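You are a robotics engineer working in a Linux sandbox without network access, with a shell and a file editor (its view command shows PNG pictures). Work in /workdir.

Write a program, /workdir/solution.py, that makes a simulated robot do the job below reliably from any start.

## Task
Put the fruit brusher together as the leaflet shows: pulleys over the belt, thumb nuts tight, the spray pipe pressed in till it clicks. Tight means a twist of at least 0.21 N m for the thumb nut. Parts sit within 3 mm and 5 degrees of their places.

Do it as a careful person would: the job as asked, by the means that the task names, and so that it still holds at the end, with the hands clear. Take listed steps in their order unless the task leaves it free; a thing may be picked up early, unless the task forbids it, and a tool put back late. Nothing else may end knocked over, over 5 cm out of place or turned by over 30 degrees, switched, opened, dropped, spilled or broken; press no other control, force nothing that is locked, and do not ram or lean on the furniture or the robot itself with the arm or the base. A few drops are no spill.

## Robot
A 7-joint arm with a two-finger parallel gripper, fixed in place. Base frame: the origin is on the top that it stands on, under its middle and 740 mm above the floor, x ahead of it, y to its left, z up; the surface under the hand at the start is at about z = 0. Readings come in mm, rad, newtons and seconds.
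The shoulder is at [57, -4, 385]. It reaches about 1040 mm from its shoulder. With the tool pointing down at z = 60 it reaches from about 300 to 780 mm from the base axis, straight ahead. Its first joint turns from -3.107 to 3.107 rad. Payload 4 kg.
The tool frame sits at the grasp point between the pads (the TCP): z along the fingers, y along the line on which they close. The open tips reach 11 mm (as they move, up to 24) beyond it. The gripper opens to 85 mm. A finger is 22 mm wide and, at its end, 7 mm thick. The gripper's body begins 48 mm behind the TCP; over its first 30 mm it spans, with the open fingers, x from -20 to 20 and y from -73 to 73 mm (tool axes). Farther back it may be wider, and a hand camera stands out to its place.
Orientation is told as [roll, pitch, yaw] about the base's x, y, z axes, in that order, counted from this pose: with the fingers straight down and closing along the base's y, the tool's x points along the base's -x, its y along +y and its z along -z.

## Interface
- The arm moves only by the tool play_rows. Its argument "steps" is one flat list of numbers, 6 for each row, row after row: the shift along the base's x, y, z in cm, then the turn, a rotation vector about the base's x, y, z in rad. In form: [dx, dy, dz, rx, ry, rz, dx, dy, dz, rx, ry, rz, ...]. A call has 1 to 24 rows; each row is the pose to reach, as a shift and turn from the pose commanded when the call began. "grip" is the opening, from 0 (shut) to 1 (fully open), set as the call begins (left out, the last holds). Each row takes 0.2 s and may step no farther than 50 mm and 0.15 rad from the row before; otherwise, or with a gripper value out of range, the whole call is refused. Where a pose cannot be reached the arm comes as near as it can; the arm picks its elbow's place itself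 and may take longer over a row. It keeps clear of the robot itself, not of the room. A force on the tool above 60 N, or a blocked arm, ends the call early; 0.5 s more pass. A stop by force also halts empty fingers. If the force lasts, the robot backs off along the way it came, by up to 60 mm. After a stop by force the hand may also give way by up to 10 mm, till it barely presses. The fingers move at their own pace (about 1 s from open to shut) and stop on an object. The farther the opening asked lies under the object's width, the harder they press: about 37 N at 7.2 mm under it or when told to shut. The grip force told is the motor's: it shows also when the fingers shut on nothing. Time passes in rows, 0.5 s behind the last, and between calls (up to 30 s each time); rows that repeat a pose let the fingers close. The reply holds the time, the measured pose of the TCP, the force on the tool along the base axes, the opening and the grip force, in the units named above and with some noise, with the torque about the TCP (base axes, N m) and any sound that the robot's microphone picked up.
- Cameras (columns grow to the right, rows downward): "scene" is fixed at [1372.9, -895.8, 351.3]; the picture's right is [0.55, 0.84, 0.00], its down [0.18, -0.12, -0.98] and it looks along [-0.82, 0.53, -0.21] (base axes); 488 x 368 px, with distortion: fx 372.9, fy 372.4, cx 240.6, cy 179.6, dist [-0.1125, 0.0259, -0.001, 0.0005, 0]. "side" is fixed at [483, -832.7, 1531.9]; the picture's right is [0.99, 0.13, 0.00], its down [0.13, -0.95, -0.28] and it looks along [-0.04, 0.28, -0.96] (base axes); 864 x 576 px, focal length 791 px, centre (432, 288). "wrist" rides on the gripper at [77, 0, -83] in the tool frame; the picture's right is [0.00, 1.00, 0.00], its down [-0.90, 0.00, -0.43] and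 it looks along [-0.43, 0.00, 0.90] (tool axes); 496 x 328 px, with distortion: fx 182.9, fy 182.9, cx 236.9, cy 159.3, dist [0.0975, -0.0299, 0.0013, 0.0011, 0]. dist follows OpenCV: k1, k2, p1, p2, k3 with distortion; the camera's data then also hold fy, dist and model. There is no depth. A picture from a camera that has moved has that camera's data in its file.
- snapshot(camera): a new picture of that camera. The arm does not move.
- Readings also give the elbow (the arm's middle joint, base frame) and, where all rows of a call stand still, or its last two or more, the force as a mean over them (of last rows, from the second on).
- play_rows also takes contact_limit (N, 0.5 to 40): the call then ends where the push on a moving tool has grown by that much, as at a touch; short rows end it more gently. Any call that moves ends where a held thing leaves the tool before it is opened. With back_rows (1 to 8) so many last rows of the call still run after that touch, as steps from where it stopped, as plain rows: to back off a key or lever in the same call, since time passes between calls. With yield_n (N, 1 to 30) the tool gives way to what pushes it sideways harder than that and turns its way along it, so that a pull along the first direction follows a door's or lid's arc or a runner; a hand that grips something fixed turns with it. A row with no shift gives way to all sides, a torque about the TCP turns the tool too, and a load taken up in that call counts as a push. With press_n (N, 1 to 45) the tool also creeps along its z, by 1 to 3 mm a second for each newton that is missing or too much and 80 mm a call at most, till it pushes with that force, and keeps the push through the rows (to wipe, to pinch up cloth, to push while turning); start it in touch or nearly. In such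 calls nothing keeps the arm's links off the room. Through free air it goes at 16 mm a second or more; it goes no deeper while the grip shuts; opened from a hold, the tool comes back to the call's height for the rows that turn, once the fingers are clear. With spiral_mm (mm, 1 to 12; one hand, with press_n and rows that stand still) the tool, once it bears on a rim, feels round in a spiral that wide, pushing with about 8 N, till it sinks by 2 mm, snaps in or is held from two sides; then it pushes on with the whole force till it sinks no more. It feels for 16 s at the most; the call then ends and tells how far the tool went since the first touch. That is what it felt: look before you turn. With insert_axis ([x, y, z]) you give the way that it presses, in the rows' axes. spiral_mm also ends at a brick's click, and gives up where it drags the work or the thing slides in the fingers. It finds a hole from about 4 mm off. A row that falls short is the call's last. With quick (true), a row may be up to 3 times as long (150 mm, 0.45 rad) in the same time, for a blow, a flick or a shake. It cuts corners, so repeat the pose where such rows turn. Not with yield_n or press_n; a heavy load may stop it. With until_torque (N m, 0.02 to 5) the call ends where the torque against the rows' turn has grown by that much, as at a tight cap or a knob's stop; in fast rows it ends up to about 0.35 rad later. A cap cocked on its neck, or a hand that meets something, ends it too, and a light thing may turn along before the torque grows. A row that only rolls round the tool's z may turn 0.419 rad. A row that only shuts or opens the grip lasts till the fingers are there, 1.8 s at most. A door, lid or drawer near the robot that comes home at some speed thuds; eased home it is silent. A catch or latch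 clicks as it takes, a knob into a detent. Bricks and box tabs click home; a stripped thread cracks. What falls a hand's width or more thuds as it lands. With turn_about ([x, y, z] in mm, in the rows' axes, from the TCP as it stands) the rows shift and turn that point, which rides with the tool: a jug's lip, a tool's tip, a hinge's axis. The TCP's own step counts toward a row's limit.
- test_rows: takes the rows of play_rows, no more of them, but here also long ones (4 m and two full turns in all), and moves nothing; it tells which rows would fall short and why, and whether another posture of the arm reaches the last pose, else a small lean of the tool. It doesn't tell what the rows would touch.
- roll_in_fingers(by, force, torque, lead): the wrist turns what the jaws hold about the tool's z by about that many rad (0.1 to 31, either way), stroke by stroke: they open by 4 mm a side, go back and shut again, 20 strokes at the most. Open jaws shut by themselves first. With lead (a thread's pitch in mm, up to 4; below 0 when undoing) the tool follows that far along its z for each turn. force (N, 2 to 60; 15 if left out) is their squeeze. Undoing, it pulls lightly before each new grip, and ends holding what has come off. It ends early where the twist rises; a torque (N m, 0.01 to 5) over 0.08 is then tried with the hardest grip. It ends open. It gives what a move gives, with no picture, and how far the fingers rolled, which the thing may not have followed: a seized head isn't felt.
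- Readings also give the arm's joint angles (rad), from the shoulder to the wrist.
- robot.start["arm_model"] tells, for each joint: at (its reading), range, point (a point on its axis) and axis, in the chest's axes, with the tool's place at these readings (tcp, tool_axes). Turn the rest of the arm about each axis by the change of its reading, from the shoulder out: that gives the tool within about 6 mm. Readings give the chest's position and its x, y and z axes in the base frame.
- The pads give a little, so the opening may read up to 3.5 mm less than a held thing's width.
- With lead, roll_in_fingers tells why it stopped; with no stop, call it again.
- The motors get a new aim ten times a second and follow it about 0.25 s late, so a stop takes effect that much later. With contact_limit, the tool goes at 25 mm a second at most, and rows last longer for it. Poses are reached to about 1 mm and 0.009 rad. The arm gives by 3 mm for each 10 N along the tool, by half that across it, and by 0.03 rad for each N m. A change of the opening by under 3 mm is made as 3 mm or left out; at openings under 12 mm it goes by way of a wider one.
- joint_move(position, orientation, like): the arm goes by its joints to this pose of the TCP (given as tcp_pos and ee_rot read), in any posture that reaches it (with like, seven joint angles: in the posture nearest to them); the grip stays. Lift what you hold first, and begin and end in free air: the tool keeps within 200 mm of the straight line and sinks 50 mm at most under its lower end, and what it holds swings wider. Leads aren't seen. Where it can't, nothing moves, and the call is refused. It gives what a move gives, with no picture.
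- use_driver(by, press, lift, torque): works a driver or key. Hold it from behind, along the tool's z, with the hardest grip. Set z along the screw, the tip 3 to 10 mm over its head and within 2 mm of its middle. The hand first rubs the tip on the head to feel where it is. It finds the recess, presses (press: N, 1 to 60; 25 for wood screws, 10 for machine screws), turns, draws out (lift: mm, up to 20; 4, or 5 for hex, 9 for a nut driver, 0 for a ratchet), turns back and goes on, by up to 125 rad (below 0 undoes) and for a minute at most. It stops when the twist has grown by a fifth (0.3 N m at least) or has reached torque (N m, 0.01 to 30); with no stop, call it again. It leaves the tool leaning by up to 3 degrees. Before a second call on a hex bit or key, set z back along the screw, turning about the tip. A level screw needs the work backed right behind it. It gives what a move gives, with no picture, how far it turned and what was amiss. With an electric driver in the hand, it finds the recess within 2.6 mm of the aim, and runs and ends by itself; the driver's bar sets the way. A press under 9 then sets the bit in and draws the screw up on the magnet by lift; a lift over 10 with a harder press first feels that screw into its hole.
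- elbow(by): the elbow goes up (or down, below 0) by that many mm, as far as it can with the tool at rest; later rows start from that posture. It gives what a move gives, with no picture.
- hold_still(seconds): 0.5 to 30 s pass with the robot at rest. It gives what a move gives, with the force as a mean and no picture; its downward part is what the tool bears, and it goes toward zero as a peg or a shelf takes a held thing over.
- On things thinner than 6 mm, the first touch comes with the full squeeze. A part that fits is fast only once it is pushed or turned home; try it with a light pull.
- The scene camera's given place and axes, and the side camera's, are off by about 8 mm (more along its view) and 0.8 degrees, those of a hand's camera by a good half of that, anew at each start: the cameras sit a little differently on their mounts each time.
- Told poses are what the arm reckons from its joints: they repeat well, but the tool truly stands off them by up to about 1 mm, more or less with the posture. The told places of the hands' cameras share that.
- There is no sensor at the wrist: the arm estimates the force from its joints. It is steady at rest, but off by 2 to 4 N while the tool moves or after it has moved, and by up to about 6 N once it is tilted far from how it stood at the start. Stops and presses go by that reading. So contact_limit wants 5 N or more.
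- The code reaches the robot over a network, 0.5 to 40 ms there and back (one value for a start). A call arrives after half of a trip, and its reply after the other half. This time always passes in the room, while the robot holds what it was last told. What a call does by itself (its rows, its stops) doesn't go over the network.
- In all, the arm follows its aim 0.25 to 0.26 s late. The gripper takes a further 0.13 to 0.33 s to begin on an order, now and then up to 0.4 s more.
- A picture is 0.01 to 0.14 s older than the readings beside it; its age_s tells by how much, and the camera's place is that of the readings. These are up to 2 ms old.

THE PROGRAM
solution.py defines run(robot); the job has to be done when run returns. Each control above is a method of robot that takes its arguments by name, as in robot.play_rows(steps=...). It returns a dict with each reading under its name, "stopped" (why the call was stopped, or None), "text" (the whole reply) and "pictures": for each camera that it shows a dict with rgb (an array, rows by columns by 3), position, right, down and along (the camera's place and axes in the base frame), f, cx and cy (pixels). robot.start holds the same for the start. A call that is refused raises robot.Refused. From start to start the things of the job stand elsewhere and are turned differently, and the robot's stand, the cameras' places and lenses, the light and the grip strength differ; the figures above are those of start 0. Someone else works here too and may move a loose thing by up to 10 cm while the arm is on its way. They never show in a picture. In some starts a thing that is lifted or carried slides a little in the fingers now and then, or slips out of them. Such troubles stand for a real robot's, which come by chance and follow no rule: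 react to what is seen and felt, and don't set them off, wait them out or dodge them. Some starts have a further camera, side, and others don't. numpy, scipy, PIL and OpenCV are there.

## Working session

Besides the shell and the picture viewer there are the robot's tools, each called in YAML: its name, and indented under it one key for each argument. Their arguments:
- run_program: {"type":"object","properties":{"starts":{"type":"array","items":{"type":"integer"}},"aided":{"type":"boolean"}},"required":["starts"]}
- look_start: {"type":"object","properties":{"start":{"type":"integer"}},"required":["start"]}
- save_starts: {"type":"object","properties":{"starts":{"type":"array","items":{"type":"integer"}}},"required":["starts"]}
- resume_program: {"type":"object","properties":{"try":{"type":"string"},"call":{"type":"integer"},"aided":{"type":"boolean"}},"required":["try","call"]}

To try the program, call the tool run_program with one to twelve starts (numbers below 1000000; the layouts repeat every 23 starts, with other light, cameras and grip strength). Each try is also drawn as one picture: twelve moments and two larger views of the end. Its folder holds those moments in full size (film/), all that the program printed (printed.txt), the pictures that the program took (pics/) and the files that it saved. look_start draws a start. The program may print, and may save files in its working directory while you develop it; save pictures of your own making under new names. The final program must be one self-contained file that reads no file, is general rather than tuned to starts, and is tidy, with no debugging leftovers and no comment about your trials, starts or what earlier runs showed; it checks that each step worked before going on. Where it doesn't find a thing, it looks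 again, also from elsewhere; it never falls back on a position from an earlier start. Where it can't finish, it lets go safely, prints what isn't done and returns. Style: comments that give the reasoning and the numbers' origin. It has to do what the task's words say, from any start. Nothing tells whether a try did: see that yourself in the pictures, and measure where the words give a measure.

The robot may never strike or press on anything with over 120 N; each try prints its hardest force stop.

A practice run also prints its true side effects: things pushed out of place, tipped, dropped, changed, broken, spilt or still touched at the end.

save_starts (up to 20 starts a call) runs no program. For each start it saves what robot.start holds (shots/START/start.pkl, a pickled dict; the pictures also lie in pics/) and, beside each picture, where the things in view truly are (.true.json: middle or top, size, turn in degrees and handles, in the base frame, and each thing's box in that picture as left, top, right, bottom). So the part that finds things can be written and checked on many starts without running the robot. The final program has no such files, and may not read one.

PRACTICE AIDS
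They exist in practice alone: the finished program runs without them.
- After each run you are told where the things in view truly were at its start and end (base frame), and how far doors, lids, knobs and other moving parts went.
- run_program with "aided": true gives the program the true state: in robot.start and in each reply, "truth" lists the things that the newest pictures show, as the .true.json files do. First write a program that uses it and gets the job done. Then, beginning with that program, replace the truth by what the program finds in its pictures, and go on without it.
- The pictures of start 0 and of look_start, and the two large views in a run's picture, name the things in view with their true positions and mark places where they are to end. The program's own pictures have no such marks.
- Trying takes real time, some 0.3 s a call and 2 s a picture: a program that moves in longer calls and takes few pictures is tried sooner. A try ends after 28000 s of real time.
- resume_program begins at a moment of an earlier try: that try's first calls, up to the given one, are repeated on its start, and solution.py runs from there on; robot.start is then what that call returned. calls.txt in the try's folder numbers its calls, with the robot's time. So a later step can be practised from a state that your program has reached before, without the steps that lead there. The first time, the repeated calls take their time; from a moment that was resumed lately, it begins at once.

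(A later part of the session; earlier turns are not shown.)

```bash
cd /workdir; ls; wc -l src/*; cat src/a_geometry.py src/b_arm.py
```

```text
dev
mont.py
pics
runs
shots
solution.py
src
start0
v
   199 src/a_geometry.py
   232 src/b_arm.py
   224 src/c_camera.py
   302 src/d_shapes.py
   283 src/e_finding.py
   272 src/f_planning.py
   200 src/g_workshop.py
   528 src/h_job.py
  2240 total
"""Put the fruit brusher together as its leaflet shows.

Everything is found with the hand camera: colour gives a rough place, and a fit of
the thing's edges gives its pose.  The frame is screwed down and its shape is known,
so it also serves to calibrate the camera's mount.  Each part is looked at again just
before it is gripped, measured in the fingers against the frame just before it goes
in, and looked at once more after it is let go.

Units are mm, rad, N and N m.  Poses are 4 x 4 matrices in the base frame.  The sizes
of the parts and of the hand were measured in close-up pictures.
"""
import contextlib
import functools
import itertools
import math

import cv2
import numpy as np
from scipy.spatial.transform import Rotation

X, Y, Z = np.eye(3)
DEG = math.pi / 180


class Setback(Exception):
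    """An attempt failed in a way that a new look and a new attempt may mend."""


class Dropped(Setback):
    """The part has left the fingers."""


class NoWay(Setback):
    """No free path was found, and nothing has moved."""


class GiveUp(Exception):
    """The job cannot go on."""


# ---------------------------------------------------------------------------- geometry

def unit(v):
    v = np.asarray(v, float)
    return v / np.linalg.norm(v, axis=-1, keepdims=True)


def wrap(angle, period=2 * math.pi):
    return (angle + period / 2) % period - period / 2


def rot(vector):
    return cv2.Rodrigues(np.asarray(vector, float))[0]


def rotvec(matrix):
    return Rotation.from_matrix(matrix[:3, :3]).as_rotvec()


def arc(a, b):
    """The least turn that takes the direction a to the direction b."""
    axis = np.cross(a, b)
    sine = np.linalg.norm(axis)
    return rot(axis * math.atan2(sine, a @ b) / max(sine, 1e-9))


def pose(position=(0, 0, 0), axes=np.eye(3)):
    result = np.eye(4)
    result[:3, :3], result[:3, 3] = axes, position
    return result


def shift(x, y, z):
    return pose((x, y, z))


def turn(axis, angle):
    return pose(axes=rot(axis * angle))


def upright(x, y, z, yaw):
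    return pose((x, y, z), rot(Z * yaw))


def inverse(a):
    return pose(-a[:3, 3] @ a[:3, :3], a[:3, :3].T)


def apply(a, points):
    return np.asarray(points, float) @ a[:3, :3].T + a[:3, 3]


def orthonormal(axes):
    u, _, v = np.linalg.svd(axes)
    return u @ v


def yaw_of(a):
    return math.atan2(a[1, 0], a[0, 0])


def apart(a, b):
    """Distance and angle between two poses."""
    cosine = (np.sum(a[:3, :3] * b[:3, :3]) - 1) / 2
    return np.linalg.norm(a[:3, 3] - b[:3, 3]), math.acos(np.clip(cosine, -1, 1))


def straight(a, b, step=45.0, step_angle=0.14):
    """Poses on the straight way from a (left out) to b."""
    distance, angle = apart(a, b)
    count = max(1, math.ceil(max(distance / step, angle / step_angle)))
    way, twist = b[:3, 3] - a[:3, 3], rotvec(b @ inverse(a))
    return [pose(a[:3, 3] + way * t, rot(twist * t) @ a[:3, :3])
            for t in np.arange(1, count + 1) / count]


def box(xs, ys, zs):
    """A solid as (pose, half sizes, is it round): a box between these bounds."""
    bounds = np.array([xs, ys, zs], float)
    return pose(bounds.mean(1)), np.ptp(bounds, axis=1) / 2, False


def rod(a, b, radius):
    """A solid cylinder from a to b."""
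    a, b = np.array(a, float), np.array(b, float)
    along = unit(b - a)
    across = unit(np.cross(along, X if abs(along[0]) < 0.9 else Y))
    axes = np.column_stack([across, np.cross(along, across), along])
    return pose((a + b) / 2, axes), np.array([radius, radius, np.linalg.norm(b - a) / 2]), True


def moved(a, solids):
    return [(a @ place, half, is_round) for place, half, is_round in solids]


def skin(solids, step):
    """Points on the surfaces of the solids, at most about `step` apart."""
    result = []
    for place, half, is_round in solids:
        ticks = [np.linspace(-h, h, math.ceil(2 * h / step) + 1) for h in half]
        points = np.array(list(itertools.product(*ticks)))
        points = points[(np.abs(points) > half - 1e-6).any(1)]
        if is_round:
            radius = np.hypot(points[:, 0], points[:, 1])
            points[:, :2] *= np.minimum(1, half[0] / np.maximum(radius, 1e-6))[:, None]
        result.append(apply(place, points))
    return np.concatenate(result)


class Solids:
    """Many boxes and cylinders, for tests of clearance and of what hides what."""

    def __init__(self, solids):
        self.centre = np.array([s[0][:3, 3] for s in solids])
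        self.axes = np.array([s[0][:3, :3] for s in solids])
        self.half = np.array([s[1] for s in solids])
        self.round = np.array([s[2] for s in solids])
        self.extent = np.einsum("mij,mj->mi", np.abs(self.axes), self.half)

    def near(self, low, high):
        return np.flatnonzero(((self.centre + self.extent > low)
                               & (self.centre - self.extent < high)).all(1))

    def clearance(self, points, most=25.0):
        """Least distance of the points from the solids: below 0 inside, `most` at most."""
        least = most
        for i in self.near(points.min(0) - most, points.max(0) + most):
            out = np.abs((points - self.centre[i]) @ self.axes[i])
            if self.round[i]:
                out[:, 0] = np.hypot(out[:, 0], out[:, 1])
                out[:, 1] = 0
            out -= self.half[i]
            worst = np.maximum(np.maximum(out[:, 0], out[:, 1]), out[:, 2])
            if worst.min() < 0:
                least = min(least, worst.min())
            elif worst.min() < least:
                least = min(least, np.linalg.norm(np.maximum(out[worst < least], 0), axis=1).min())
        return least

    def hide(self, points, eye, shrink=0.4):
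        """Which points the solids hide from the eye.  Shrunk, they spare their own edges."""
        hidden = np.zeros(len(points), bool)
        if len(points) == 0:
            return hidden
        for i in self.near(np.minimum(points.min(0), eye), np.maximum(points.max(0), eye)):
            origin = (eye - self.centre[i]) @ self.axes[i]
            ray = (points - eye) @ self.axes[i] + 1e-9
            half = self.half[i] - shrink
            a, b = (-half - origin) / ray, (half - origin) / ray
            enter, leave = np.minimum(a, b), np.maximum(a, b)
            if self.round[i]:
                square = (ray[:, :2] ** 2).sum(1)
                middle = -(ray[:, :2] @ origin[:2]) / square
                spread = middle ** 2 - (origin[:2] @ origin[:2] - half[0] ** 2) / square
                spread = np.sqrt(np.maximum(spread, 0))
                enter[:, :2], leave[:, :2] = (middle - spread)[:, None], (middle + spread)[:, None]
            enter, leave = enter.max(1), leave.min(1)
            hidden |= (leave > np.maximum(enter, 0)) & (enter < 1)
        return hidden


# --------------------------------------------------------------------------- the robot

DOWN = np.diag([-1.0, 1.0, -1.0])  # the tool's axes when roll, pitch and yaw are 0
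OPEN = 85.0                        # the widest opening
SHOULDER = np.array([60.0, 0.0, 385.0])
WRIST = 309.5                      # from the TCP back to the middle of the wrist
ARM_SPAN = 730.0                   # upper arm 421 plus forearm 314, short of dead straight
EASY_POSTURE = np.array([0.0, 0.5, 0.0, 1.4, 0.0, 1.2, 0.0])  # elbow up, wrist unwound

# The robot's own stand: foot, plate, the arm's column, and a pole with its flange.
STAND = [rod((0, 0, 0), (0, 0, 68), 110), box((-91, 122), (-132, 217), (67, 103)),
         rod((60, 0, 100), (60, 0, 430), 48), rod((-50, 167, 100), (-50, 167, 1300), 28),
         rod((-50, 167, 100), (-50, 167, 118), 46)]


def finger_tip(opening):
    """How far the tips reach beyond the TCP: they swing on links 57.5 long."""
    return math.sqrt(57.5 ** 2 - (opening / 2 - 5.7) ** 2) - 33.0


def finger_solids(opening):
    """Both fingers in the tool's frame: pad, its backing, and the widening knuckle."""
    tip, inner = finger_tip(opening), opening / 2
    layers = [(11, 0, 7, 0, 37), (8, 7, 11, 6, 37), (14, 0, 22, 37, 47), (19.5, 0, 31, 47, 60)]
    return [box((-x, x), (side * (inner + near), side * (inner + far)), (tip - low, tip - high))
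            for x, near, far, low, high in layers for side in (-1, 1)]


def body_solids(opening):
    """The rest of the hand: links, palm, barrel, camera, its counterpart, wrist module."""
    outer = min(opening / 2 + 40, 73)
    links = [box((-20, 20), (side * opening / 2, side * outer), (finger_tip(opening) - 60, -56))
             for side in (-1, 1)]
    return links + [box((-20, 20), (-40, 40), (-48, -56)), box((-20, 20), (-69, 69), (-56, -93)),
                    rod((0, 0, -93), (0, 0, -250), 40), box((66, 99), (-15, 15), (-118, -79)),
                    box((-58, -36), (-22, 22), (-121, -82)), box((30, 78), (-48, 48), (-170, -137))]


@functools.lru_cache(maxsize=None)
def hand_points(opening):
    """Points on the hand, close enough on the fingers that no pin fits between them."""
    return np.concatenate([skin(finger_solids(opening), 6), skin(body_solids(opening), 11)])


def polar(tool):
    """A tool pose as bearing, radius and height about the first joint, twist and lean.

    The twist is 0 with the camera on the outer side, where the last joint is near 0.
    """
    x, y, z = tool[:3, 3] - SHOULDER * [1, 1, 0]
    bearing = math.atan2(y, x)
    axes = rot(Z * -bearing) @ tool[:3, :3]
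    lean = np.cross(-Z, axes[:, 2])
    sine = np.linalg.norm(lean)
    lean *= math.atan2(sine, -axes[2, 2]) / max(sine, 1e-9)
    return np.array([bearing, math.hypot(x, y), z, yaw_of(rot(-lean) @ axes), lean[0], lean[1]])


def from_polar(values):
    bearing, radius, z, twist, lean_x, lean_y = values
    axes = rot(Z * bearing) @ rot([lean_x, lean_y, 0]) @ rot(Z * (twist + math.pi)) @ DOWN
    return pose((SHOULDER[0] + radius * math.cos(bearing), radius * math.sin(bearing), z), axes)


def wrist_span(tool):
    return np.linalg.norm(tool[:3, 3] - WRIST * tool[:3, 2] - SHOULDER)


class Kinematics:
    """Foresees the joint angles along a path, and with them where the arm's links go."""

    def __init__(self, start):
        model = start["arm_model"]
        chest = pose(start["chest position"], np.array(start["chest axes"]).T)
        self.at = np.array(model["at"])
        self.low, self.high = np.array(model["range"]).T + [[0.06], [-0.06]]
        self.points = apply(chest, model["point"])
        self.axes = unit(model["axis"]) @ chest[:3, :3].T
        self.tool = chest @ pose(model["tcp"], orthonormal(np.array(model["tool_axes"]).T))

    def forward(self, joints):
        """The tool's pose, and each joint's point and axis."""
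        matrix, offset = np.eye(3), np.zeros(3)
        points, axes = np.empty((7, 3)), np.empty((7, 3))
        for i, change in enumerate(joints - self.at):
            points[i], axes[i] = matrix @ self.points[i] + offset, matrix @ self.axes[i]
            matrix = matrix @ rot(self.axes[i] * change)
            offset = points[i] - matrix @ self.points[i]
        return pose(offset, matrix) @ self.tool, points, axes

    def solve(self, joints, goal):
        """The joints at a nearby pose, moved as little as may be, as the arm does; or None."""
        for _ in range(10):
            tool, points, axes = self.forward(joints)
            error = np.r_[(goal[:3, 3] - tool[:3, 3]) / 1000,
                          cv2.Rodrigues(goal[:3, :3] @ tool[:3, :3].T)[0].ravel()]
            if np.abs(error).max() < 0.001:
                return joints
            jacobian = np.r_[np.cross(axes, tool[:3, 3] - points).T / 1000, axes.T]
            for _ in range(2):  # the second time without the joints that would pass their ends
                step = jacobian.T @ np.linalg.solve(jacobian @ jacobian.T + 1e-5 * np.eye(6), error)
                stuck = (((joints <= self.low) & (step < 0)) | ((joints >= self.high) & (step > 0)))
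                if not stuck.any():
                    break
                jacobian[:, stuck] = 0
            step *= min(1, 0.3 / max(np.abs(step).max(), 1e-9))
            joints = np.clip(joints + step, self.low, self.high)
        return None

    def link_points(self, joints):
        """Middles of balls (radius LINK_RADIUS) that cover the upper arm, forearm and wrist."""
        _, points, _ = self.forward(joints)
        shoulder, elbow, wrist, flange = points[[1, 3, 5, 6]]
        return np.r_[np.linspace(shoulder, elbow, 12)[4:], np.linspace(elbow, wrist, 9),
                     np.linspace(wrist, flange, 6)[:2]]


LINK_RADIUS = 50.0


class Arm:
    """Moves the robot and keeps count of its commanded pose, which the rows start from."""

    def __init__(self, robot):
        self.robot = robot
        self.kinematics = Kinematics(robot.start)
        self.heard = ""
        self.read(robot.start)
        self.aim = self.tool

    def read(self, reply):
        self.reply = reply
        axes = Rotation.from_euler("xyz", reply["ee_rot"]).as_matrix() @ DOWN
        self.tool = pose(reply["tcp_pos"], axes)
        self.joints = np.array(reply["joint angles"], float)
        self.width = reply["grip_width"]
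        self.heard += "".join(line for line in reply["text"].splitlines() if "heard" in line)

    def play(self, path, **options):
        """Run the poses as rows.  Gives why the call stopped, or None."""
        for first in range(0, len(path), 24):
            rows = path[first:first + 24]
            steps = [np.r_[(row[:3, 3] - self.aim[:3, 3]) / 10, rotvec(row @ inverse(self.aim))]
                     for row in rows]
            self.read(self.robot.play_rows(steps=np.ravel(steps).tolist(), **options))
            why = self.reply["stopped"]
            if not why and "out of reach" in self.reply["text"]:
                why = "out of reach"
            if why:
                self.aim = self.tool
                if "left the tool" in why:
                    raise Dropped(why)
                return why
            self.aim = rows[-1]
        return None

    def follow(self, path):
        """Go along a path through free air and come to rest at its end."""
        why = self.play(path + path[-1:])
        if why:
            raise Setback(why)
        # In free air the tool rests within 1 mm of its aim, so more is an error of count.
        distance, angle = apart(self.tool, self.aim)
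        if distance > 1.5 or angle > 0.015:
            self.aim = self.tool

    def go(self, goal, step=45.0):
        self.follow(straight(self.aim, goal, step))

    def feel(self, path, force):
        """Go slowly along a path; True if a touch of that force ended it early."""
        why = self.play(path + path[-1:], contact_limit=force)
        if why and "force on the tool" not in why:
            raise Setback(why)
        return bool(why)

    def press(self, force, **options):
        """Push straight down with this force; the aim is then where the tool has got to."""
        self.play([self.aim] * 4, press_n=force, insert_axis=[0, 0, -1], **options)
        self.aim = self.tool

    def grip(self, opening):
        self.play([self.aim], grip=opening / OPEN)

    def roll(self, angle, **options):
        """Turn what is between the fingers, stroke by stroke.  True if its twist stopped that."""
        self.read(self.robot.roll_in_fingers(by=angle, **options))
        self.aim = self.tool
        return "twist" in (self.reply["stopped"] or "")

    def ease_posture(self):
        """Bring the elbow up and the joints away from their ends, with the tool high and free."""
        like = EASY_POSTURE + np.eye(7)[0] * polar(self.aim)[0]
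        like[6] = self.twist()
        angles = Rotation.from_matrix(self.aim[:3, :3] @ DOWN).as_euler("xyz")
        try:
            self.read(self.robot.joint_move(position=self.aim[:3, 3].tolist(),
                                            orientation=angles.tolist(), like=like.tolist()))
        except self.robot.Refused as refusal:
            raise Setback(str(refusal))
        self.aim = self.tool

    def twist(self):
        return unwound_twist(self.aim, self.joints)


def unwound_twist(tool, joints):
    """The polar twist, counted on past half a turn on the side where the last joint is."""
    return joints[6] + wrap(polar(tool)[3] - joints[6])


def swing(start, joints, goal, rise, bulge):
    """A path round the first joint from start to goal, `rise` higher and `bulge` farther out."""
    a, b = polar(start), polar(goal)
    a[3] = unwound_twist(start, joints)
    t = np.linspace(0, 1, 81)
    values = a + t[:, None] * (b - a)
    if rise:
        # Up, over at one height, and down.
        values[:, 1] += bulge
        values[:, 2] = max(a[2], b[2]) + rise
    dense = [from_polar(v) for v in values]
    if rise:
        dense = straight(start, dense[0], 9) + dense + straight(dense[-1], goal, 9)
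    path, last = [], start
    for here, then in zip(dense, dense[1:] + [None]):
        if then is None or np.any(np.array(apart(last, then)) > (47, 0.145)):
            path.append(here)
            last = here
    return path
```

```bash
cd /workdir; cat src/c_camera.py src/d_shapes.py
```

```text
# -------------------------------------------------------------------------- the camera

CAMERA = np.array([77.0, 0.0, -83.0])  # its place in the tool's frame
# The middle of the part of the picture that the fingers leave free, as a ray in tool axes.
SIGHT = np.array([-math.sin(12 * DEG), 0.0, math.cos(12 * DEG)])


class View:
    """One picture of the hand camera.  `mount` corrects the camera's told pose."""

    def __init__(self, picture, tool, opening, mount):
        self.rgb = np.asarray(picture["rgb"], np.float32)
        axes = np.column_stack([picture["right"], picture["down"], picture["along"]])
        self.told = pose(picture["position"], orthonormal(axes))
        self.focal = np.array([picture["f"], picture.get("fy", picture["f"])])
        self.middle = np.array([picture["cx"], picture["cy"]])
        self.distortion = np.array(picture.get("dist", np.zeros(5)), float)
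        self.tool, self.mount = tool, mount
        # What the hand and the border leave free, with 3 pixels to spare.
        mask = self.covered(moved(tool, finger_solids(opening) + body_solids(opening)[:4]))
        mask[[0, -1]] = mask[:, [0, -1]] = 1
        self.free = cv2.dilate(mask, np.ones((7, 7), np.uint8)) == 0

    @property
    def camera(self):
        return self.told @ self.mount

    @property
    def eye(self):
        return self.camera[:3, 3]

    def pixels(self, local):
        """Where points in the camera's own axes show (OpenCV's model of the lens)."""
        depth = np.maximum(local[..., 2], 1e-3)
        x, y = local[..., 0] / depth, local[..., 1] / depth
        k1, k2, p1, p2, k3 = self.distortion
        square = np.minimum(x * x + y * y, 3.0)  # the model folds back beyond the corners
        gain = 1 + square * (k1 + square * (k2 + square * k3))
        return np.stack([x * gain + 2 * p1 * x * y + p2 * (square + 2 * x * x),
                         y * gain + p1 * (square + 2 * y * y) + 2 * p2 * x * y],
                        -1) * self.focal + self.middle

    def project(self, points):
        return self.pixels(apply(inverse(self.camera), points))

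    def covered(self, solids):
        """A mask of the pixels that these solids cover."""
        mask = np.zeros(self.rgb.shape[:2], np.uint8)
        for solid in solids:
            local = apply(inverse(self.camera), skin([solid], 12))
            local = local[local[:, 2] > 0.45 * np.hypot(local[:, 0], local[:, 1])]
            outline = cv2.convexHull(self.pixels(local).astype(np.float32))
            if outline is not None:
                cv2.fillConvexPoly(mask, outline.round().astype(np.int32), 1)
        return mask

    def lookup(self, image, pixels):
        """Nearest values of a picture-sized array; what lies outside gets the border's."""
        column = np.clip(pixels[..., 0] + 0.5, 0, image.shape[1] - 1).astype(int)
        row = np.clip(pixels[..., 1] + 0.5, 0, image.shape[0] - 1).astype(int)
        return image[row, column]

    def sees(self, points):
        return self.lookup(self.free, self.project(points))

    def gradients(self):
        """Products of the colour gradients (xx, xy, yy), which tell an edge's direction."""
        smooth = cv2.GaussianBlur(self.rgb, (0, 0), 0.7)
        gx, gy = (cv2.Sobel(smooth, cv2.CV_32F, *order, scale=1 / 8) for order in ((1, 0), (0, 1)))
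        return np.stack([(gx * gx).sum(2), (gx * gy).sum(2), (gy * gy).sum(2)], -1)

    def edges(self, shape, place, others=None):
        """The shape's visible edge points: places, pixels and normals in the picture."""
        eye = apply(inverse(place), self.eye)
        samples = shape.edges(eye)
        points = apply(place, samples[:, :3])
        keep = self.sees(points)
        keep[keep] = ~shape.opaque.hide(samples[keep, :3], eye)
        if others is not None:
            keep[keep] = ~others.hide(points[keep], self.eye)
        points, tangents = points[keep], samples[keep, 3:] @ place[:3, :3].T
        # An edge that points at the camera has no direction in the picture.
        keep = np.abs((unit(points - self.eye) * tangents).sum(1)) < 0.95
        points, tangents = points[keep], tangents[keep]
        pixels = self.project(points)
        normals = unit(self.project(points + 0.3 * tangents) - pixels)[:, ::-1] * [1, -1]
        return points, pixels, normals

    def find_edges(self, pixels, normals, reach):
        """How far along each normal the nearest clear edge lies, and how strong it is."""
        steps = np.arange(-reach - 1, reach + 1.01, 0.5)
        line = pixels[:, None] + steps[None, :, None] * normals[:, None]
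        sideways = (normals[:, ::-1] * [1, -1])[:, None]
        profile = sum(cv2.remap(self.rgb, (line + k * sideways).astype(np.float32), None,
                                cv2.INTER_CUBIC) for k in (-1, 0, 1)) / 3
        slope = np.linalg.norm(profile[:, 2:] - profile[:, :-2], axis=2)
        steps, inner = steps[2:-2], slope[:, 1:-1]
        merit = inner * (inner >= slope[:, :-2]) * (inner >= slope[:, 2:])
        merit *= np.exp(-(steps / reach) ** 2)
        best, rows = merit.argmax(1), np.arange(len(pixels))
        a, b, c = (slope[rows, best + k] for k in range(3))
        offset = steps[best] + 0.25 * (a - c) / np.minimum(a + c - 2 * b, -1e-6)
        return offset, b * (merit.max(1) > 0)


EDGE = 9.0  # grey levels per pixel: above the camera's grain and the wood's figure


class Match:
    """A shape's edges in one view, held against the picture."""

    def __init__(self, view, shape, place, others, reach):
        self.points, pixels, normals = view.edges(shape, place, others)
        self.count = len(pixels)
        offset, strength = (view.find_edges(pixels, normals, reach) if self.count
                            else (np.zeros(0), np.zeros(0)))
        clear = strength > EDGE
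        self.points, pixels, normals = self.points[clear], pixels[clear], normals[clear]
        self.offset = offset[clear]
        self.hits = int((np.abs(self.offset) < 0.8).sum())
        self.merit = np.exp(-0.5 * (self.offset / 0.6) ** 2).sum()  # hits, counted smoothly
        self.slope = np.stack([((view.project(self.points + 0.1 * axis) - pixels) * normals).sum(1)
                               for axis in (X, Y, Z)], 1) / 0.1

    def jacobian(self, frame):
        """Pixels along the normals per shift along and turn about the axes of `frame`."""
        moment = np.cross(self.points - frame[:3, 3], self.slope)
        return np.c_[self.slope @ frame[:3, :3], moment @ frame[:3, :3]]


def robust_step(jacobian, offset, sigma, so_far, reach):
    """Least squares that discounts stray edges, with a prior of `sigma` on the whole change.

    An edge counts as good to half a pixel, since neighbours on one line err alike.
    """
    step, prior = np.zeros(len(sigma)), 0.25 / np.square(sigma)
    for _ in range(6):
        weight = 1 / (1 + ((offset - jacobian @ step) / (reach / 5)) ** 2)
        step = np.linalg.solve(jacobian.T @ (jacobian * weight[:, None]) + np.diag(prior),
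                               jacobian.T @ (weight * offset) - prior * so_far)
    return step


def nudge(change):
    return pose(change[:3], rot(change[3:6]))


def fit(views, shape, place, sigma, others=None, reaches=(3, 2, 1.5), about=None):
    """Move a shape till its edges lie on those in the views.

    `sigma` tells how far it may shift along and turn about the axes of `about` (its own
    if left out).  Gives the pose and the share of the edge points that found an edge.
    """
    about = place if about is None else about
    local, change = inverse(about) @ place, np.zeros(6)
    for reach in reaches:
        matches = [Match(view, shape, place, others, reach) for view in views]
        jacobian = np.concatenate([m.jacobian(about) for m in matches])
        offset = np.concatenate([m.offset for m in matches])
        step = robust_step(jacobian, offset, sigma, change, reach)
        change += step
        about = about @ nudge(step)
        place = about @ local
    return place, agreement(views, shape, place, others)


def agreement(views, shape, place, others=None):
    """The share of visible edge points that lie on an edge; low, too, if few are visible."""
    matches = [Match(view, shape, place, others, 1.5) for view in views]
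    return sum(m.hits for m in matches) / max(sum(m.count for m in matches), 25)


def search(views, shape, places, span, others=None, plane=(X, Y)):
    """The best of these poses by edge strength, each tried at shifts of up to `span` in a plane."""
    pixel = min(np.linalg.norm(v.eye - places[0][:3, 3]) / v.focal[0] for v in views)
    ticks = np.linspace(-span, span, 2 * math.ceil(span / (1.3 * pixel)) + 1)
    shifts = np.array(list(itertools.product(ticks, ticks)))
    best, best_place = -1.0, places[0]
    for place in places:
        total, count = np.zeros(len(shifts)), 0
        for view in views:
            points, pixels, normals = view.edges(shape, place, others)
            slopes = np.array([view.project(points + axis) - pixels for axis in plane])
            xx, xy, yy = np.moveaxis(view.lookup(
                view.gradients, pixels + np.einsum("sa,anp->snp", shifts, slopes)), -1, 0)
            nx, ny = normals.T
            across = np.maximum(xx * nx * nx + 2 * xy * nx * ny + yy * ny * ny, 0)
            strength = np.sqrt(across) - 0.5 * np.sqrt(np.maximum(xx + yy - across, 0))
            total += (strength / (np.abs(strength) + 1.5 * EDGE)).sum(1)
            count += len(points)
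        total /= max(count, 25)
        if total.max() > best:
            best, best_place = total.max(), pose(shifts[total.argmax()] @ plane) @ place
    return best_place


def calibrate(views, shape, place):
    """Fit a fixed shape's pose and the camera's mount together.  Changes the mount in place.

    The mount is told to about 5 mm and 0.5 degrees.  Each view may also be off by the 0.4 mm
    that the arm's own reckoning differs with its posture.
    """
    sigma = np.r_[10, 10, 0.25, 0.002, 0.002, 0.1, [5] * 3, [0.01] * 3, [0.4] * 3 * len(views)]
    change, mount = np.zeros(len(sigma)), views[0].mount
    # Each view starts from its own best shift, lest it take one face of a wall for the other.
    change[12:] = np.ravel([search([view], shape, [place], 18)[:3, 3] - place[:3, 3]
                            for view in views])
    for reach in (4, 4, 3, 3, 2, 1.5, 1.5):
        rows, offsets = [], []
        for i, view in enumerate(views):
            match = Match(view, shape, pose(change[12:].reshape(-1, 3)[i]) @ place, None, reach)
            own = np.zeros((len(match.offset), len(views), 3))
            own[:, i] = match.slope
            rows.append(np.c_[match.jacobian(place), -match.jacobian(view.camera),
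                              own.reshape(len(own), 3 * len(views))])
            offsets.append(match.offset)
        step = robust_step(np.concatenate(rows), np.concatenate(offsets), sigma, change, reach)
        change += step
        place = place @ nudge(step)
        mount[:] = mount @ nudge(step[6:])
    return place


# ---------------------------------------------------------------------------- the parts

def line(a, b, count):
    """Edge samples (place and direction) on a straight edge."""
    a, b = np.array(a, float), np.array(b, float)
    t = (np.arange(count)[:, None] + 1) / (count + 1)
    return np.c_[a + t * (b - a), np.tile(unit(b - a), (count, 1))]


def ring(centre, radius, count, first=X, second=Y):
    angle = np.arange(count)[:, None] * 2 * math.pi / count
    return np.c_[centre + radius * (np.cos(angle) * first + np.sin(angle) * second),
                 np.cos(angle) * second - np.sin(angle) * first]


def flanks(a, b, radius, count, eye):
    """Edge samples on the two lines along which the eye sees a cylinder's outline."""
    a, b = np.array(a, float), np.array(b, float)
    along = unit(b - a)
    toward = eye - a - along * ((eye - a) @ along)
    cosine = min(radius / max(np.linalg.norm(toward), 1e-6), 1.0)
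    toward = unit(toward + 1e-9)
    sideways = np.cross(along, toward) * math.sqrt(1 - cosine ** 2)
    offsets = [radius * (cosine * toward + side * sideways) for side in (-1, 1)]
    return np.concatenate([line(a + offset, b + offset, count) for offset in offsets])


def mirrored(edges, signs=((1, 1, 1), (-1, 1, 1), (1, -1, 1), (-1, -1, 1))):
    """The edges of one quarter, repeated in the other three."""
    return [edge * np.tile(sign, 2) for edge in edges for sign in signs]


class Shape:
    """What a thing looks like and what room it takes, in its own frame.

    For a loose part, `patch` is the length and width of the spot of colour that it makes from
    above, and `rests` are the poses it can lie in, the usual one first, with that spot's
    middle over the origin.  `middle` is the point of the part that makes the spot.
    `fine` edges are too small to count from more than 210 away.
    """

    def __init__(self, name, solids, sharp, cylinders=(), fine=(), room=None, colour="pale",
                 patch=None, middle=(0, 0, 0), rests=()):
        self.name, self.colour, self.cylinders, self.fine = name, colour, cylinders, fine
        self.solids = solids
        self.opaque = Solids(solids)
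        self.room = solids if room is None else room  # a plainer hull, for clearance
        self.sharp = np.concatenate(sharp)
        self.patch, self.middle = patch, np.array(middle, float)
        self.rests = [pose(Z * height, rot(np.multiply(tilt, DEG))) @ pose(-self.middle)
                      for height, tilt in rests]

    def points(self):
        return skin(self.room, 7)

    def core(self):
        """Points well inside the part, where nothing else can be."""
        return self.middle + 0.8 * (self.points - self.middle)

    def edges(self, eye):
        near = [edge for edge in self.fine if np.linalg.norm(edge[0, :3] - eye) < 210]
        return np.concatenate([self.sharp] + near + [flanks(*c, eye) for c in self.cylinders])


# The frame's origin is on the table between its two studs; y points to the belt, and the
# sockets for the pipe are at -x.
NOTCHES = (-87.0, -29.0, 29.0, 87.0)
PLATE_TOP, WALL_Y, WALL_TOP, NOTCH_FLOOR = 6.4, 85.0, 75.0, 45.0
STUD_TOP, SOCKET_X, SOCKET_TOP = 105.3, -134.0, 79.5


def frame_shape():
    solids, sharp, cylinders = [box((-149, 124), (-102, 121), (0, 6.4))], [], []
    ends = [-122] + [x + side * 10.5 for x in NOTCHES for side in (-1, 1)] + [122]
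    for y in (-WALL_Y, WALL_Y):
        faces = (y - 5, y + 5)
        solids.append(box((-122, 122), faces, (0, NOTCH_FLOOR)))
        for a, b in zip(ends[::2], ends[1::2]):  # the five teeth, with 1.9 mm chamfers
            solids.append(box((a, b), faces, (NOTCH_FLOOR - 1, WALL_TOP)))
            for face in faces:
                sharp.append(line((a + 2, face, WALL_TOP), (b - 2, face, WALL_TOP), 6))
                sharp += [line((x, face, NOTCH_FLOOR), (x, face, WALL_TOP - 3), 4) for x in (a, b)]
            for x in (a + 1.9 * (a > -122), b - 1.9 * (b < 122)):
                sharp.append(line((x, faces[0], WALL_TOP), (x, faces[1], WALL_TOP), 2))
        for x in NOTCHES:
            for side in (-1, 1):
                sharp.append(line((x - 10.5, y + 5 * side, NOTCH_FLOOR),
                                  (x + 10.5, y + 5 * side, NOTCH_FLOOR), 4))
        for face in faces:
            sharp.append(line((-122, face, 6.4), (122, face, 6.4), 16))
            sharp.append(line((122, face, 6.4), (122, face, NOTCH_FLOOR), 5))
        socket = (SOCKET_X, y, 10), (SOCKET_X, y, SOCKET_TOP)
        solids += [rod(*socket, 11), rod((0, y, WALL_TOP), (0, y, STUD_TOP), 4)]
        solids += [rod((x, y, WALL_TOP), (x, y, 86.3), 3) for x in (-58, 58)]
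        sharp += [ring(socket[1], 11, 16), ring(socket[1], 8.3, 12), ring((0, y, STUD_TOP), 3, 8)]
        sharp += [ring((x, math.copysign(60, y), 7.4), 4.2, 6) for x in (-135.2, 110)]  # screws
        cylinders += [(*socket, 11, 6), ((0, y, 92), (0, y, STUD_TOP - 2), 4, 4)]
    solids.append(box((-110, 110), (102, 117), (0, 50.5)))  # the belt
    for (x0, x1), (y0, y1), z, count in (((-149.2, 124.2), (-102.1, 121.2), 6.4, 18),
                                         ((-110, 110), (102, 117), 50.5, 3)):
        sharp += [line((x0, y, z), (x1, y, z), 20) for y in (y0, y1)]
        sharp += [line((x, y0, z), (x, y1, z), count) for x in (x0, x1)]
    return Shape("frame", solids, sharp, cylinders, colour="green")


def block_shape():
    """28 x 19 x 30 from its foot: grooves for the wall in its ends, a slot for the axle on top."""
    solids = [box((-10, 10), (-9.5, 9.5), (0, 16))]
    for sx in (-1, 1):
        solids.append(box((4.5 * sx, 10 * sx), (-9.5, 9.5), (0, 30)))
        solids += [box((9 * sx, 14 * sx), (5.5 * sy, 9.5 * sy), (0, 30)) for sy in (-1, 1)]
    quarter = [line((14, 9.5, 0), (14, 9.5, 30), 7), line((14, 5.5, 0), (14, 5.5, 30), 5),
               line((4.5, 9.5, 16), (4.5, 9.5, 29), 4), line((0, 9.5, 16), (4.5, 9.5, 16), 1),
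               line((5.9, 0, 30), (5.9, 9.5, 30), 3), line((5, 9.5, 30), (14, 9.5, 30), 4),
               line((0, 9.5, 0), (14, 9.5, 0), 4)]
    for z in (0, 30):
        quarter += [line((14, 5.5, z), (14, 9.5, z), 1), line((10, 5.5, z), (14, 5.5, z), 1),
                    line((10, 0, z), (10, 5.5, z), 2)]
    return Shape("bearing block", solids, mirrored(quarter),
                 room=[box((-14, 14), (-9.5, 9.5), (0, 30))], patch=(22, 22), middle=(0, 0, 15),
                 rests=[(15, 0 * X), (9.5, 90 * X), (14, 90 * Y)])


# The rack's share of one roller: a floor, and two rails with notches for the axle.
RACK_AXLE = 32.6
RACK = [box((-50, 50), (-94, 94), (-RACK_AXLE, -26))]
RACK += [box((-50, 50), (side * 76, side * 94), (-RACK_AXLE, 6)) for side in (-1, 1)]


def roller_shape(name, colour):
    """From the middle of its body, with y along the axle toward the pulley."""
    parts = [(-67.3, 67.3, 26), (-73.7, 73.7, 8), (-95.7, 102, 4), (102, 116, 13)]
    solids = [rod(Y * a, Y * b, radius) for a, b, radius in parts]
    sharp = [ring(Y * y, radius, count, X, Z) for y, radius, count in
             ((-67.3, 25, 28), (67.3, 25, 28), (-95.7, 4, 8), (102, 13, 16), (116, 13, 16))]
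    cylinders = [(Y * -65, Y * 65, 26, 20), (Y * -96, Y * -75, 4, 6), (Y * 75, Y * 102, 4, 6),
                 (Y * 102, Y * 116, 13, 4)]
    # The black hubs and the axle's tip tell the place along the axle, as no ring of a brush does.
    fine = [ring(Y * y, radius, 20, X, Z) for y, radius in
            ((-95.7, 4), (-73.7, 4), (73.7, 4), (-67.4, 12.3), (67.4, 12.3))]
    return Shape(name, solids, sharp, cylinders, fine, colour=colour, patch=(135, 50),
                 rests=[(RACK_AXLE, -90 * Z), (26, -90 * Z)])


def bar_shape():
    """220 x 20 x 16 from its foot, with holes for the stud and the two pins."""
    quarter = [line((110, 10, 0), (110, 10, 16), 2)]
    sharp = []
    for z in (0, 16):
        quarter += [line((0, 10, z), (110, 10, z), 14), line((110, 0, z), (110, 10, z), 3)]
        sharp += [ring((x, 0, z), radius, 10) for x, radius in ((-58, 3.9), (0, 4.7), (58, 3.9))]
    return Shape("clamp bar", [box((-110, 110), (-10, 10), (0, 16))], sharp + mirrored(quarter),
                 patch=(220, 20), middle=(0, 0, 8), rests=[(8, 0 * X), (10, 90 * X)])


def nut_shape():
    """An eight-sided knob, 29.7 across its flats (these face x and y), on a round collar."""
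    corners = [16.1 * rot(Z * (k + 0.5) * 45 * DEG) @ X for k in range(9)]
    sharp = [ring((0, 0, 23), 3.9, 10), ring((0, 0, 0), 3.9, 10), ring((0, 0, 0), 11, 16)]
    for a, b in zip(corners, corners[1:]):
        sharp += [line(a + z * Z, b + z * Z, 4) for z in (9, 23)] + [line(a + 9 * Z, a + 23 * Z, 2)]
    collar = rod((0, 0, 0), (0, 0, 9.5), 11)
    slabs = [moved(turn(Z, k * 45 * DEG), [box((-14.85, 14.85), (-6.15, 6.15), (9, 23))])[0]
             for k in range(4)]
    return Shape("thumb nut", slabs + [collar], sharp,
                 room=[rod((0, 0, 0), (0, 0, 23), 15.5)], colour="red", patch=(26, 26),
                 middle=(0, 0, 15), rests=[(15, 0 * X), (8, 180 * X), (14.85, 90 * X)])


PIPE_LEG = 96.0      # from the crossbar's axis down to the legs' ends
PIPE_STORED = 100.0  # the crossbar's height while the legs are in the stand
PIPE_STAND = [box((-23, 23), (-108, 108), (-PIPE_STORED, 23 - PIPE_STORED))]


def pipe_shape():
    """From the middle of its crossbar, which runs along y; legs and nozzles point down."""
    cylinders, solids = [((0, -66, 0), (0, 66, 0), 6, 24)], [rod((0, -85, 0), (0, 85, 0), 6)]
    for side in (-1, 1):
        leg = (0, side * WALL_Y, -18), (0, side * WALL_Y, -PIPE_LEG + 14)
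        cylinders.append((*leg, 6, 12))
        solids.append(rod((0, side * WALL_Y, -6), (0, side * WALL_Y, -PIPE_LEG), 6))
        for angle in np.arange(1, 5) * 18 * DEG:  # the bend, of radius 16.5
            at = np.array([0, side * (68.5 + 16.5 * math.cos(angle)), 16.5 * (math.sin(angle) - 1)])
            along = np.array([0, -side * math.sin(angle), math.cos(angle)])
            cylinders.append((at - along, at + along, 6, 1))
    nozzles = [((0, y, -7), (0, y, -16)) for y in (-45, 0, 45)]
    cylinders += [(*nozzle, 3.7, 2) for nozzle in nozzles]
    hiding = [rod((0, -70, 0), (0, 70, 0), 6)]
    hiding += [rod((0, y, -16), (0, y, -PIPE_LEG), 6) for y in (-WALL_Y, WALL_Y)]
    ends = [ring((0, y, 1 - PIPE_LEG), 5.8, 24) for y in (-WALL_Y, WALL_Y)]
    return Shape("spray pipe", hiding, [ring(end, 3, 4) for _, end in nozzles], cylinders, ends,
                 room=solids + [rod(*nozzle, 4) for nozzle in nozzles], patch=(160, 10),
                 rests=[(PIPE_STORED, 90 * Z), (6, rotvec(turn(Z, 90 * DEG) @ turn(Y, 90 * DEG)) / DEG)])


LEAN = 60 * DEG


def on_leaflet(u, v):
    """A point of the leaflet's face, u to the right of its lower edge's middle and v up it."""
    return np.array([u, v * math.cos(LEAN), 4.7 + v * math.sin(LEAN)])


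def leaflet_shape():
    """A board of 420 x 300 that leans back on a prop.  It faces -y."""
    corners = [on_leaflet(u, v) for u, v in ((-210, 0), (210, 0), (210, 300), (-210, 300))]
    sharp = [line(a, b, 30) for a, b in zip(corners, corners[1:] + corners[:1])]
    board = moved(shift(0, 0, 4.7) @ turn(X, LEAN), [box((-210, 210), (0, 300), (-6, 0))])
    return Shape("leaflet", board, sharp, room=board + [box((-150, 150), (90, 230), (0, 140))])


FRAME, BLOCK, BAR, NUT = frame_shape(), block_shape(), bar_shape(), nut_shape()
BRUSH, SPONGE = roller_shape("brush roller", "blue"), roller_shape("sponge roller", "yellow")
PIPE, LEAFLET = pipe_shape(), leaflet_shape()


class Handling:
    """How a part is gripped and put in.

    jaws: axes of the part along which the fingers may close, with its width there.  A round
        part has no such axis: the fingers close across its length.
    other_jaws: the same for grips that will not do to put it in.
    sink: the fingers aim this far under its top (at a round part's axis), and reach on by one
        of `bites`.
    length, offsets: the part's long axis, and how far along it that point may lie.
    rolls, pitches, skews (degrees): the hand may lean toward a finger (on round parts), lean
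        along the jaws, and stand askew.
    twins: turns of the part that make no difference.
    ups: axes of the part that may point up when it lies on the table.
    entry: the way from the first possible touch down to the seat.
    drop: the height over the seat at which it is let go.
    steepest: the most that the hand should lean when it puts the part in.
    eye: how far off the part's middle the camera should be, along x and y, to see it well.
    holder: what the part is stored in, in the part's frame.
    """

    def __init__(self, jaws, sink, bites, twins, entry, other_jaws=(), ups=(), length=Y,
                 offsets=(0,), rolls=(0,), pitches=(0, 13, 26, 39, 50, 58, 64, 70), skews=(0,),
                 drop=0.0, steepest=180, eye=(0, 0), holder=()):
        self.jaws, self.other_jaws, self.ups = jaws, list(other_jaws), ups
        self.sink, self.bites, self.length, self.offsets = sink, bites, length, offsets
        self.rolls, self.pitches, self.skews = (
            sorted({sign * angle * DEG for angle in angles for sign in (1, -1)})
            for angles in (rolls, pitches, skews))
        self.twins, self.entry, self.drop = twins, entry, drop
        self.steepest, self.eye, self.holder = steepest * DEG, np.array(eye), list(holder)


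def turns(axis, count):
    return [turn(axis, k * 2 * math.pi / count) for k in range(count)]


FLATS = [twin[:3, 0] for twin in turns(Z, 8)]
ROLLING = Handling([(None, 52)], 26, (8, 4), turns(Y, 72), 14, offsets=(0, 25, -25),
                   rolls=range(0, 61, 10), pitches=(0, 15, 30), holder=RACK)
HANDLING = {
    BLOCK: Handling([(Y, 19)], 9, (9, 4, -1), turns(Z, 2), 30, other_jaws=[(X, 28), (Z, 30)],
                    ups=(Z, -Z, X, -X, Y, -Y), skews=(0, 12, 24, 36), steepest=27),
    BRUSH: ROLLING,
    SPONGE: ROLLING,
    # The rollers' ends leave room only for a shallow grip, so the bar falls the last 3 mm.
    BAR: Handling([(Y, 20)], 4, (4, 2), turns(Z, 2), 30.3, other_jaws=[(Z, 16)], ups=(Z, -Z, Y, -Y),
                  length=X, offsets=(0, 30, -30, 60, -60), skews=(0, 12), drop=3, steepest=14),
    # The nut slides over the stud's tip and meets the thread 7 mm above the bar.
    NUT: Handling([(flat, 29.7) for flat in FLATS[:4]], 7, (7, 3), turns(Z, 8), 14.3,
                  other_jaws=[(Z, 23)], ups=[Z, -Z] + FLATS, skews=(0, 12), drop=7, steepest=1),
    # The fingers go between two nozzles.  From straight above, the crossbar would hide the legs.
    PIPE: Handling([(None, 12)], 6, (7.5, 3.5), turns(Z, 2), PIPE_LEG - 74, ups=(X, -X),
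                   offsets=(23, -23), rolls=range(0, 61, 10), pitches=(0, 15, 30, 45),
                   eye=(35, 120), holder=PIPE_STAND),
}
COUNTS = {BRUSH: 2, SPONGE: 2, PIPE: 1, BAR: 2, NUT: 2, BLOCK: 8}  # large ones first


class Thing:
    """One of the parts, and where it was last seen."""

    def __init__(self, shape, place):
        self.shape, self.place, self.handling = shape, place, HANDLING[shape]
        self.fitted = False
        self.perched = False  # whether it has fallen onto other things
        self.moves = 0  # how often it has been set down on the table

    @property
    def middle(self):
        return apply(self.place, self.shape.middle)

    @property
    def stored(self):
        """Whether it lies as it does in its holder."""
        return (bool(self.handling.holder) and not self.perched
                and abs(self.place[2, 3] - self.shape.rests[0][2, 3]) < 3)

    def twin(self, place, toward=None):
        """Of the poses that look like this one, the one nearest to the part's own or another."""
        toward = self.place if toward is None else toward
        return min((place @ twin for twin in self.handling.twins),
                   key=lambda twin: apart(twin, toward)[1])
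```

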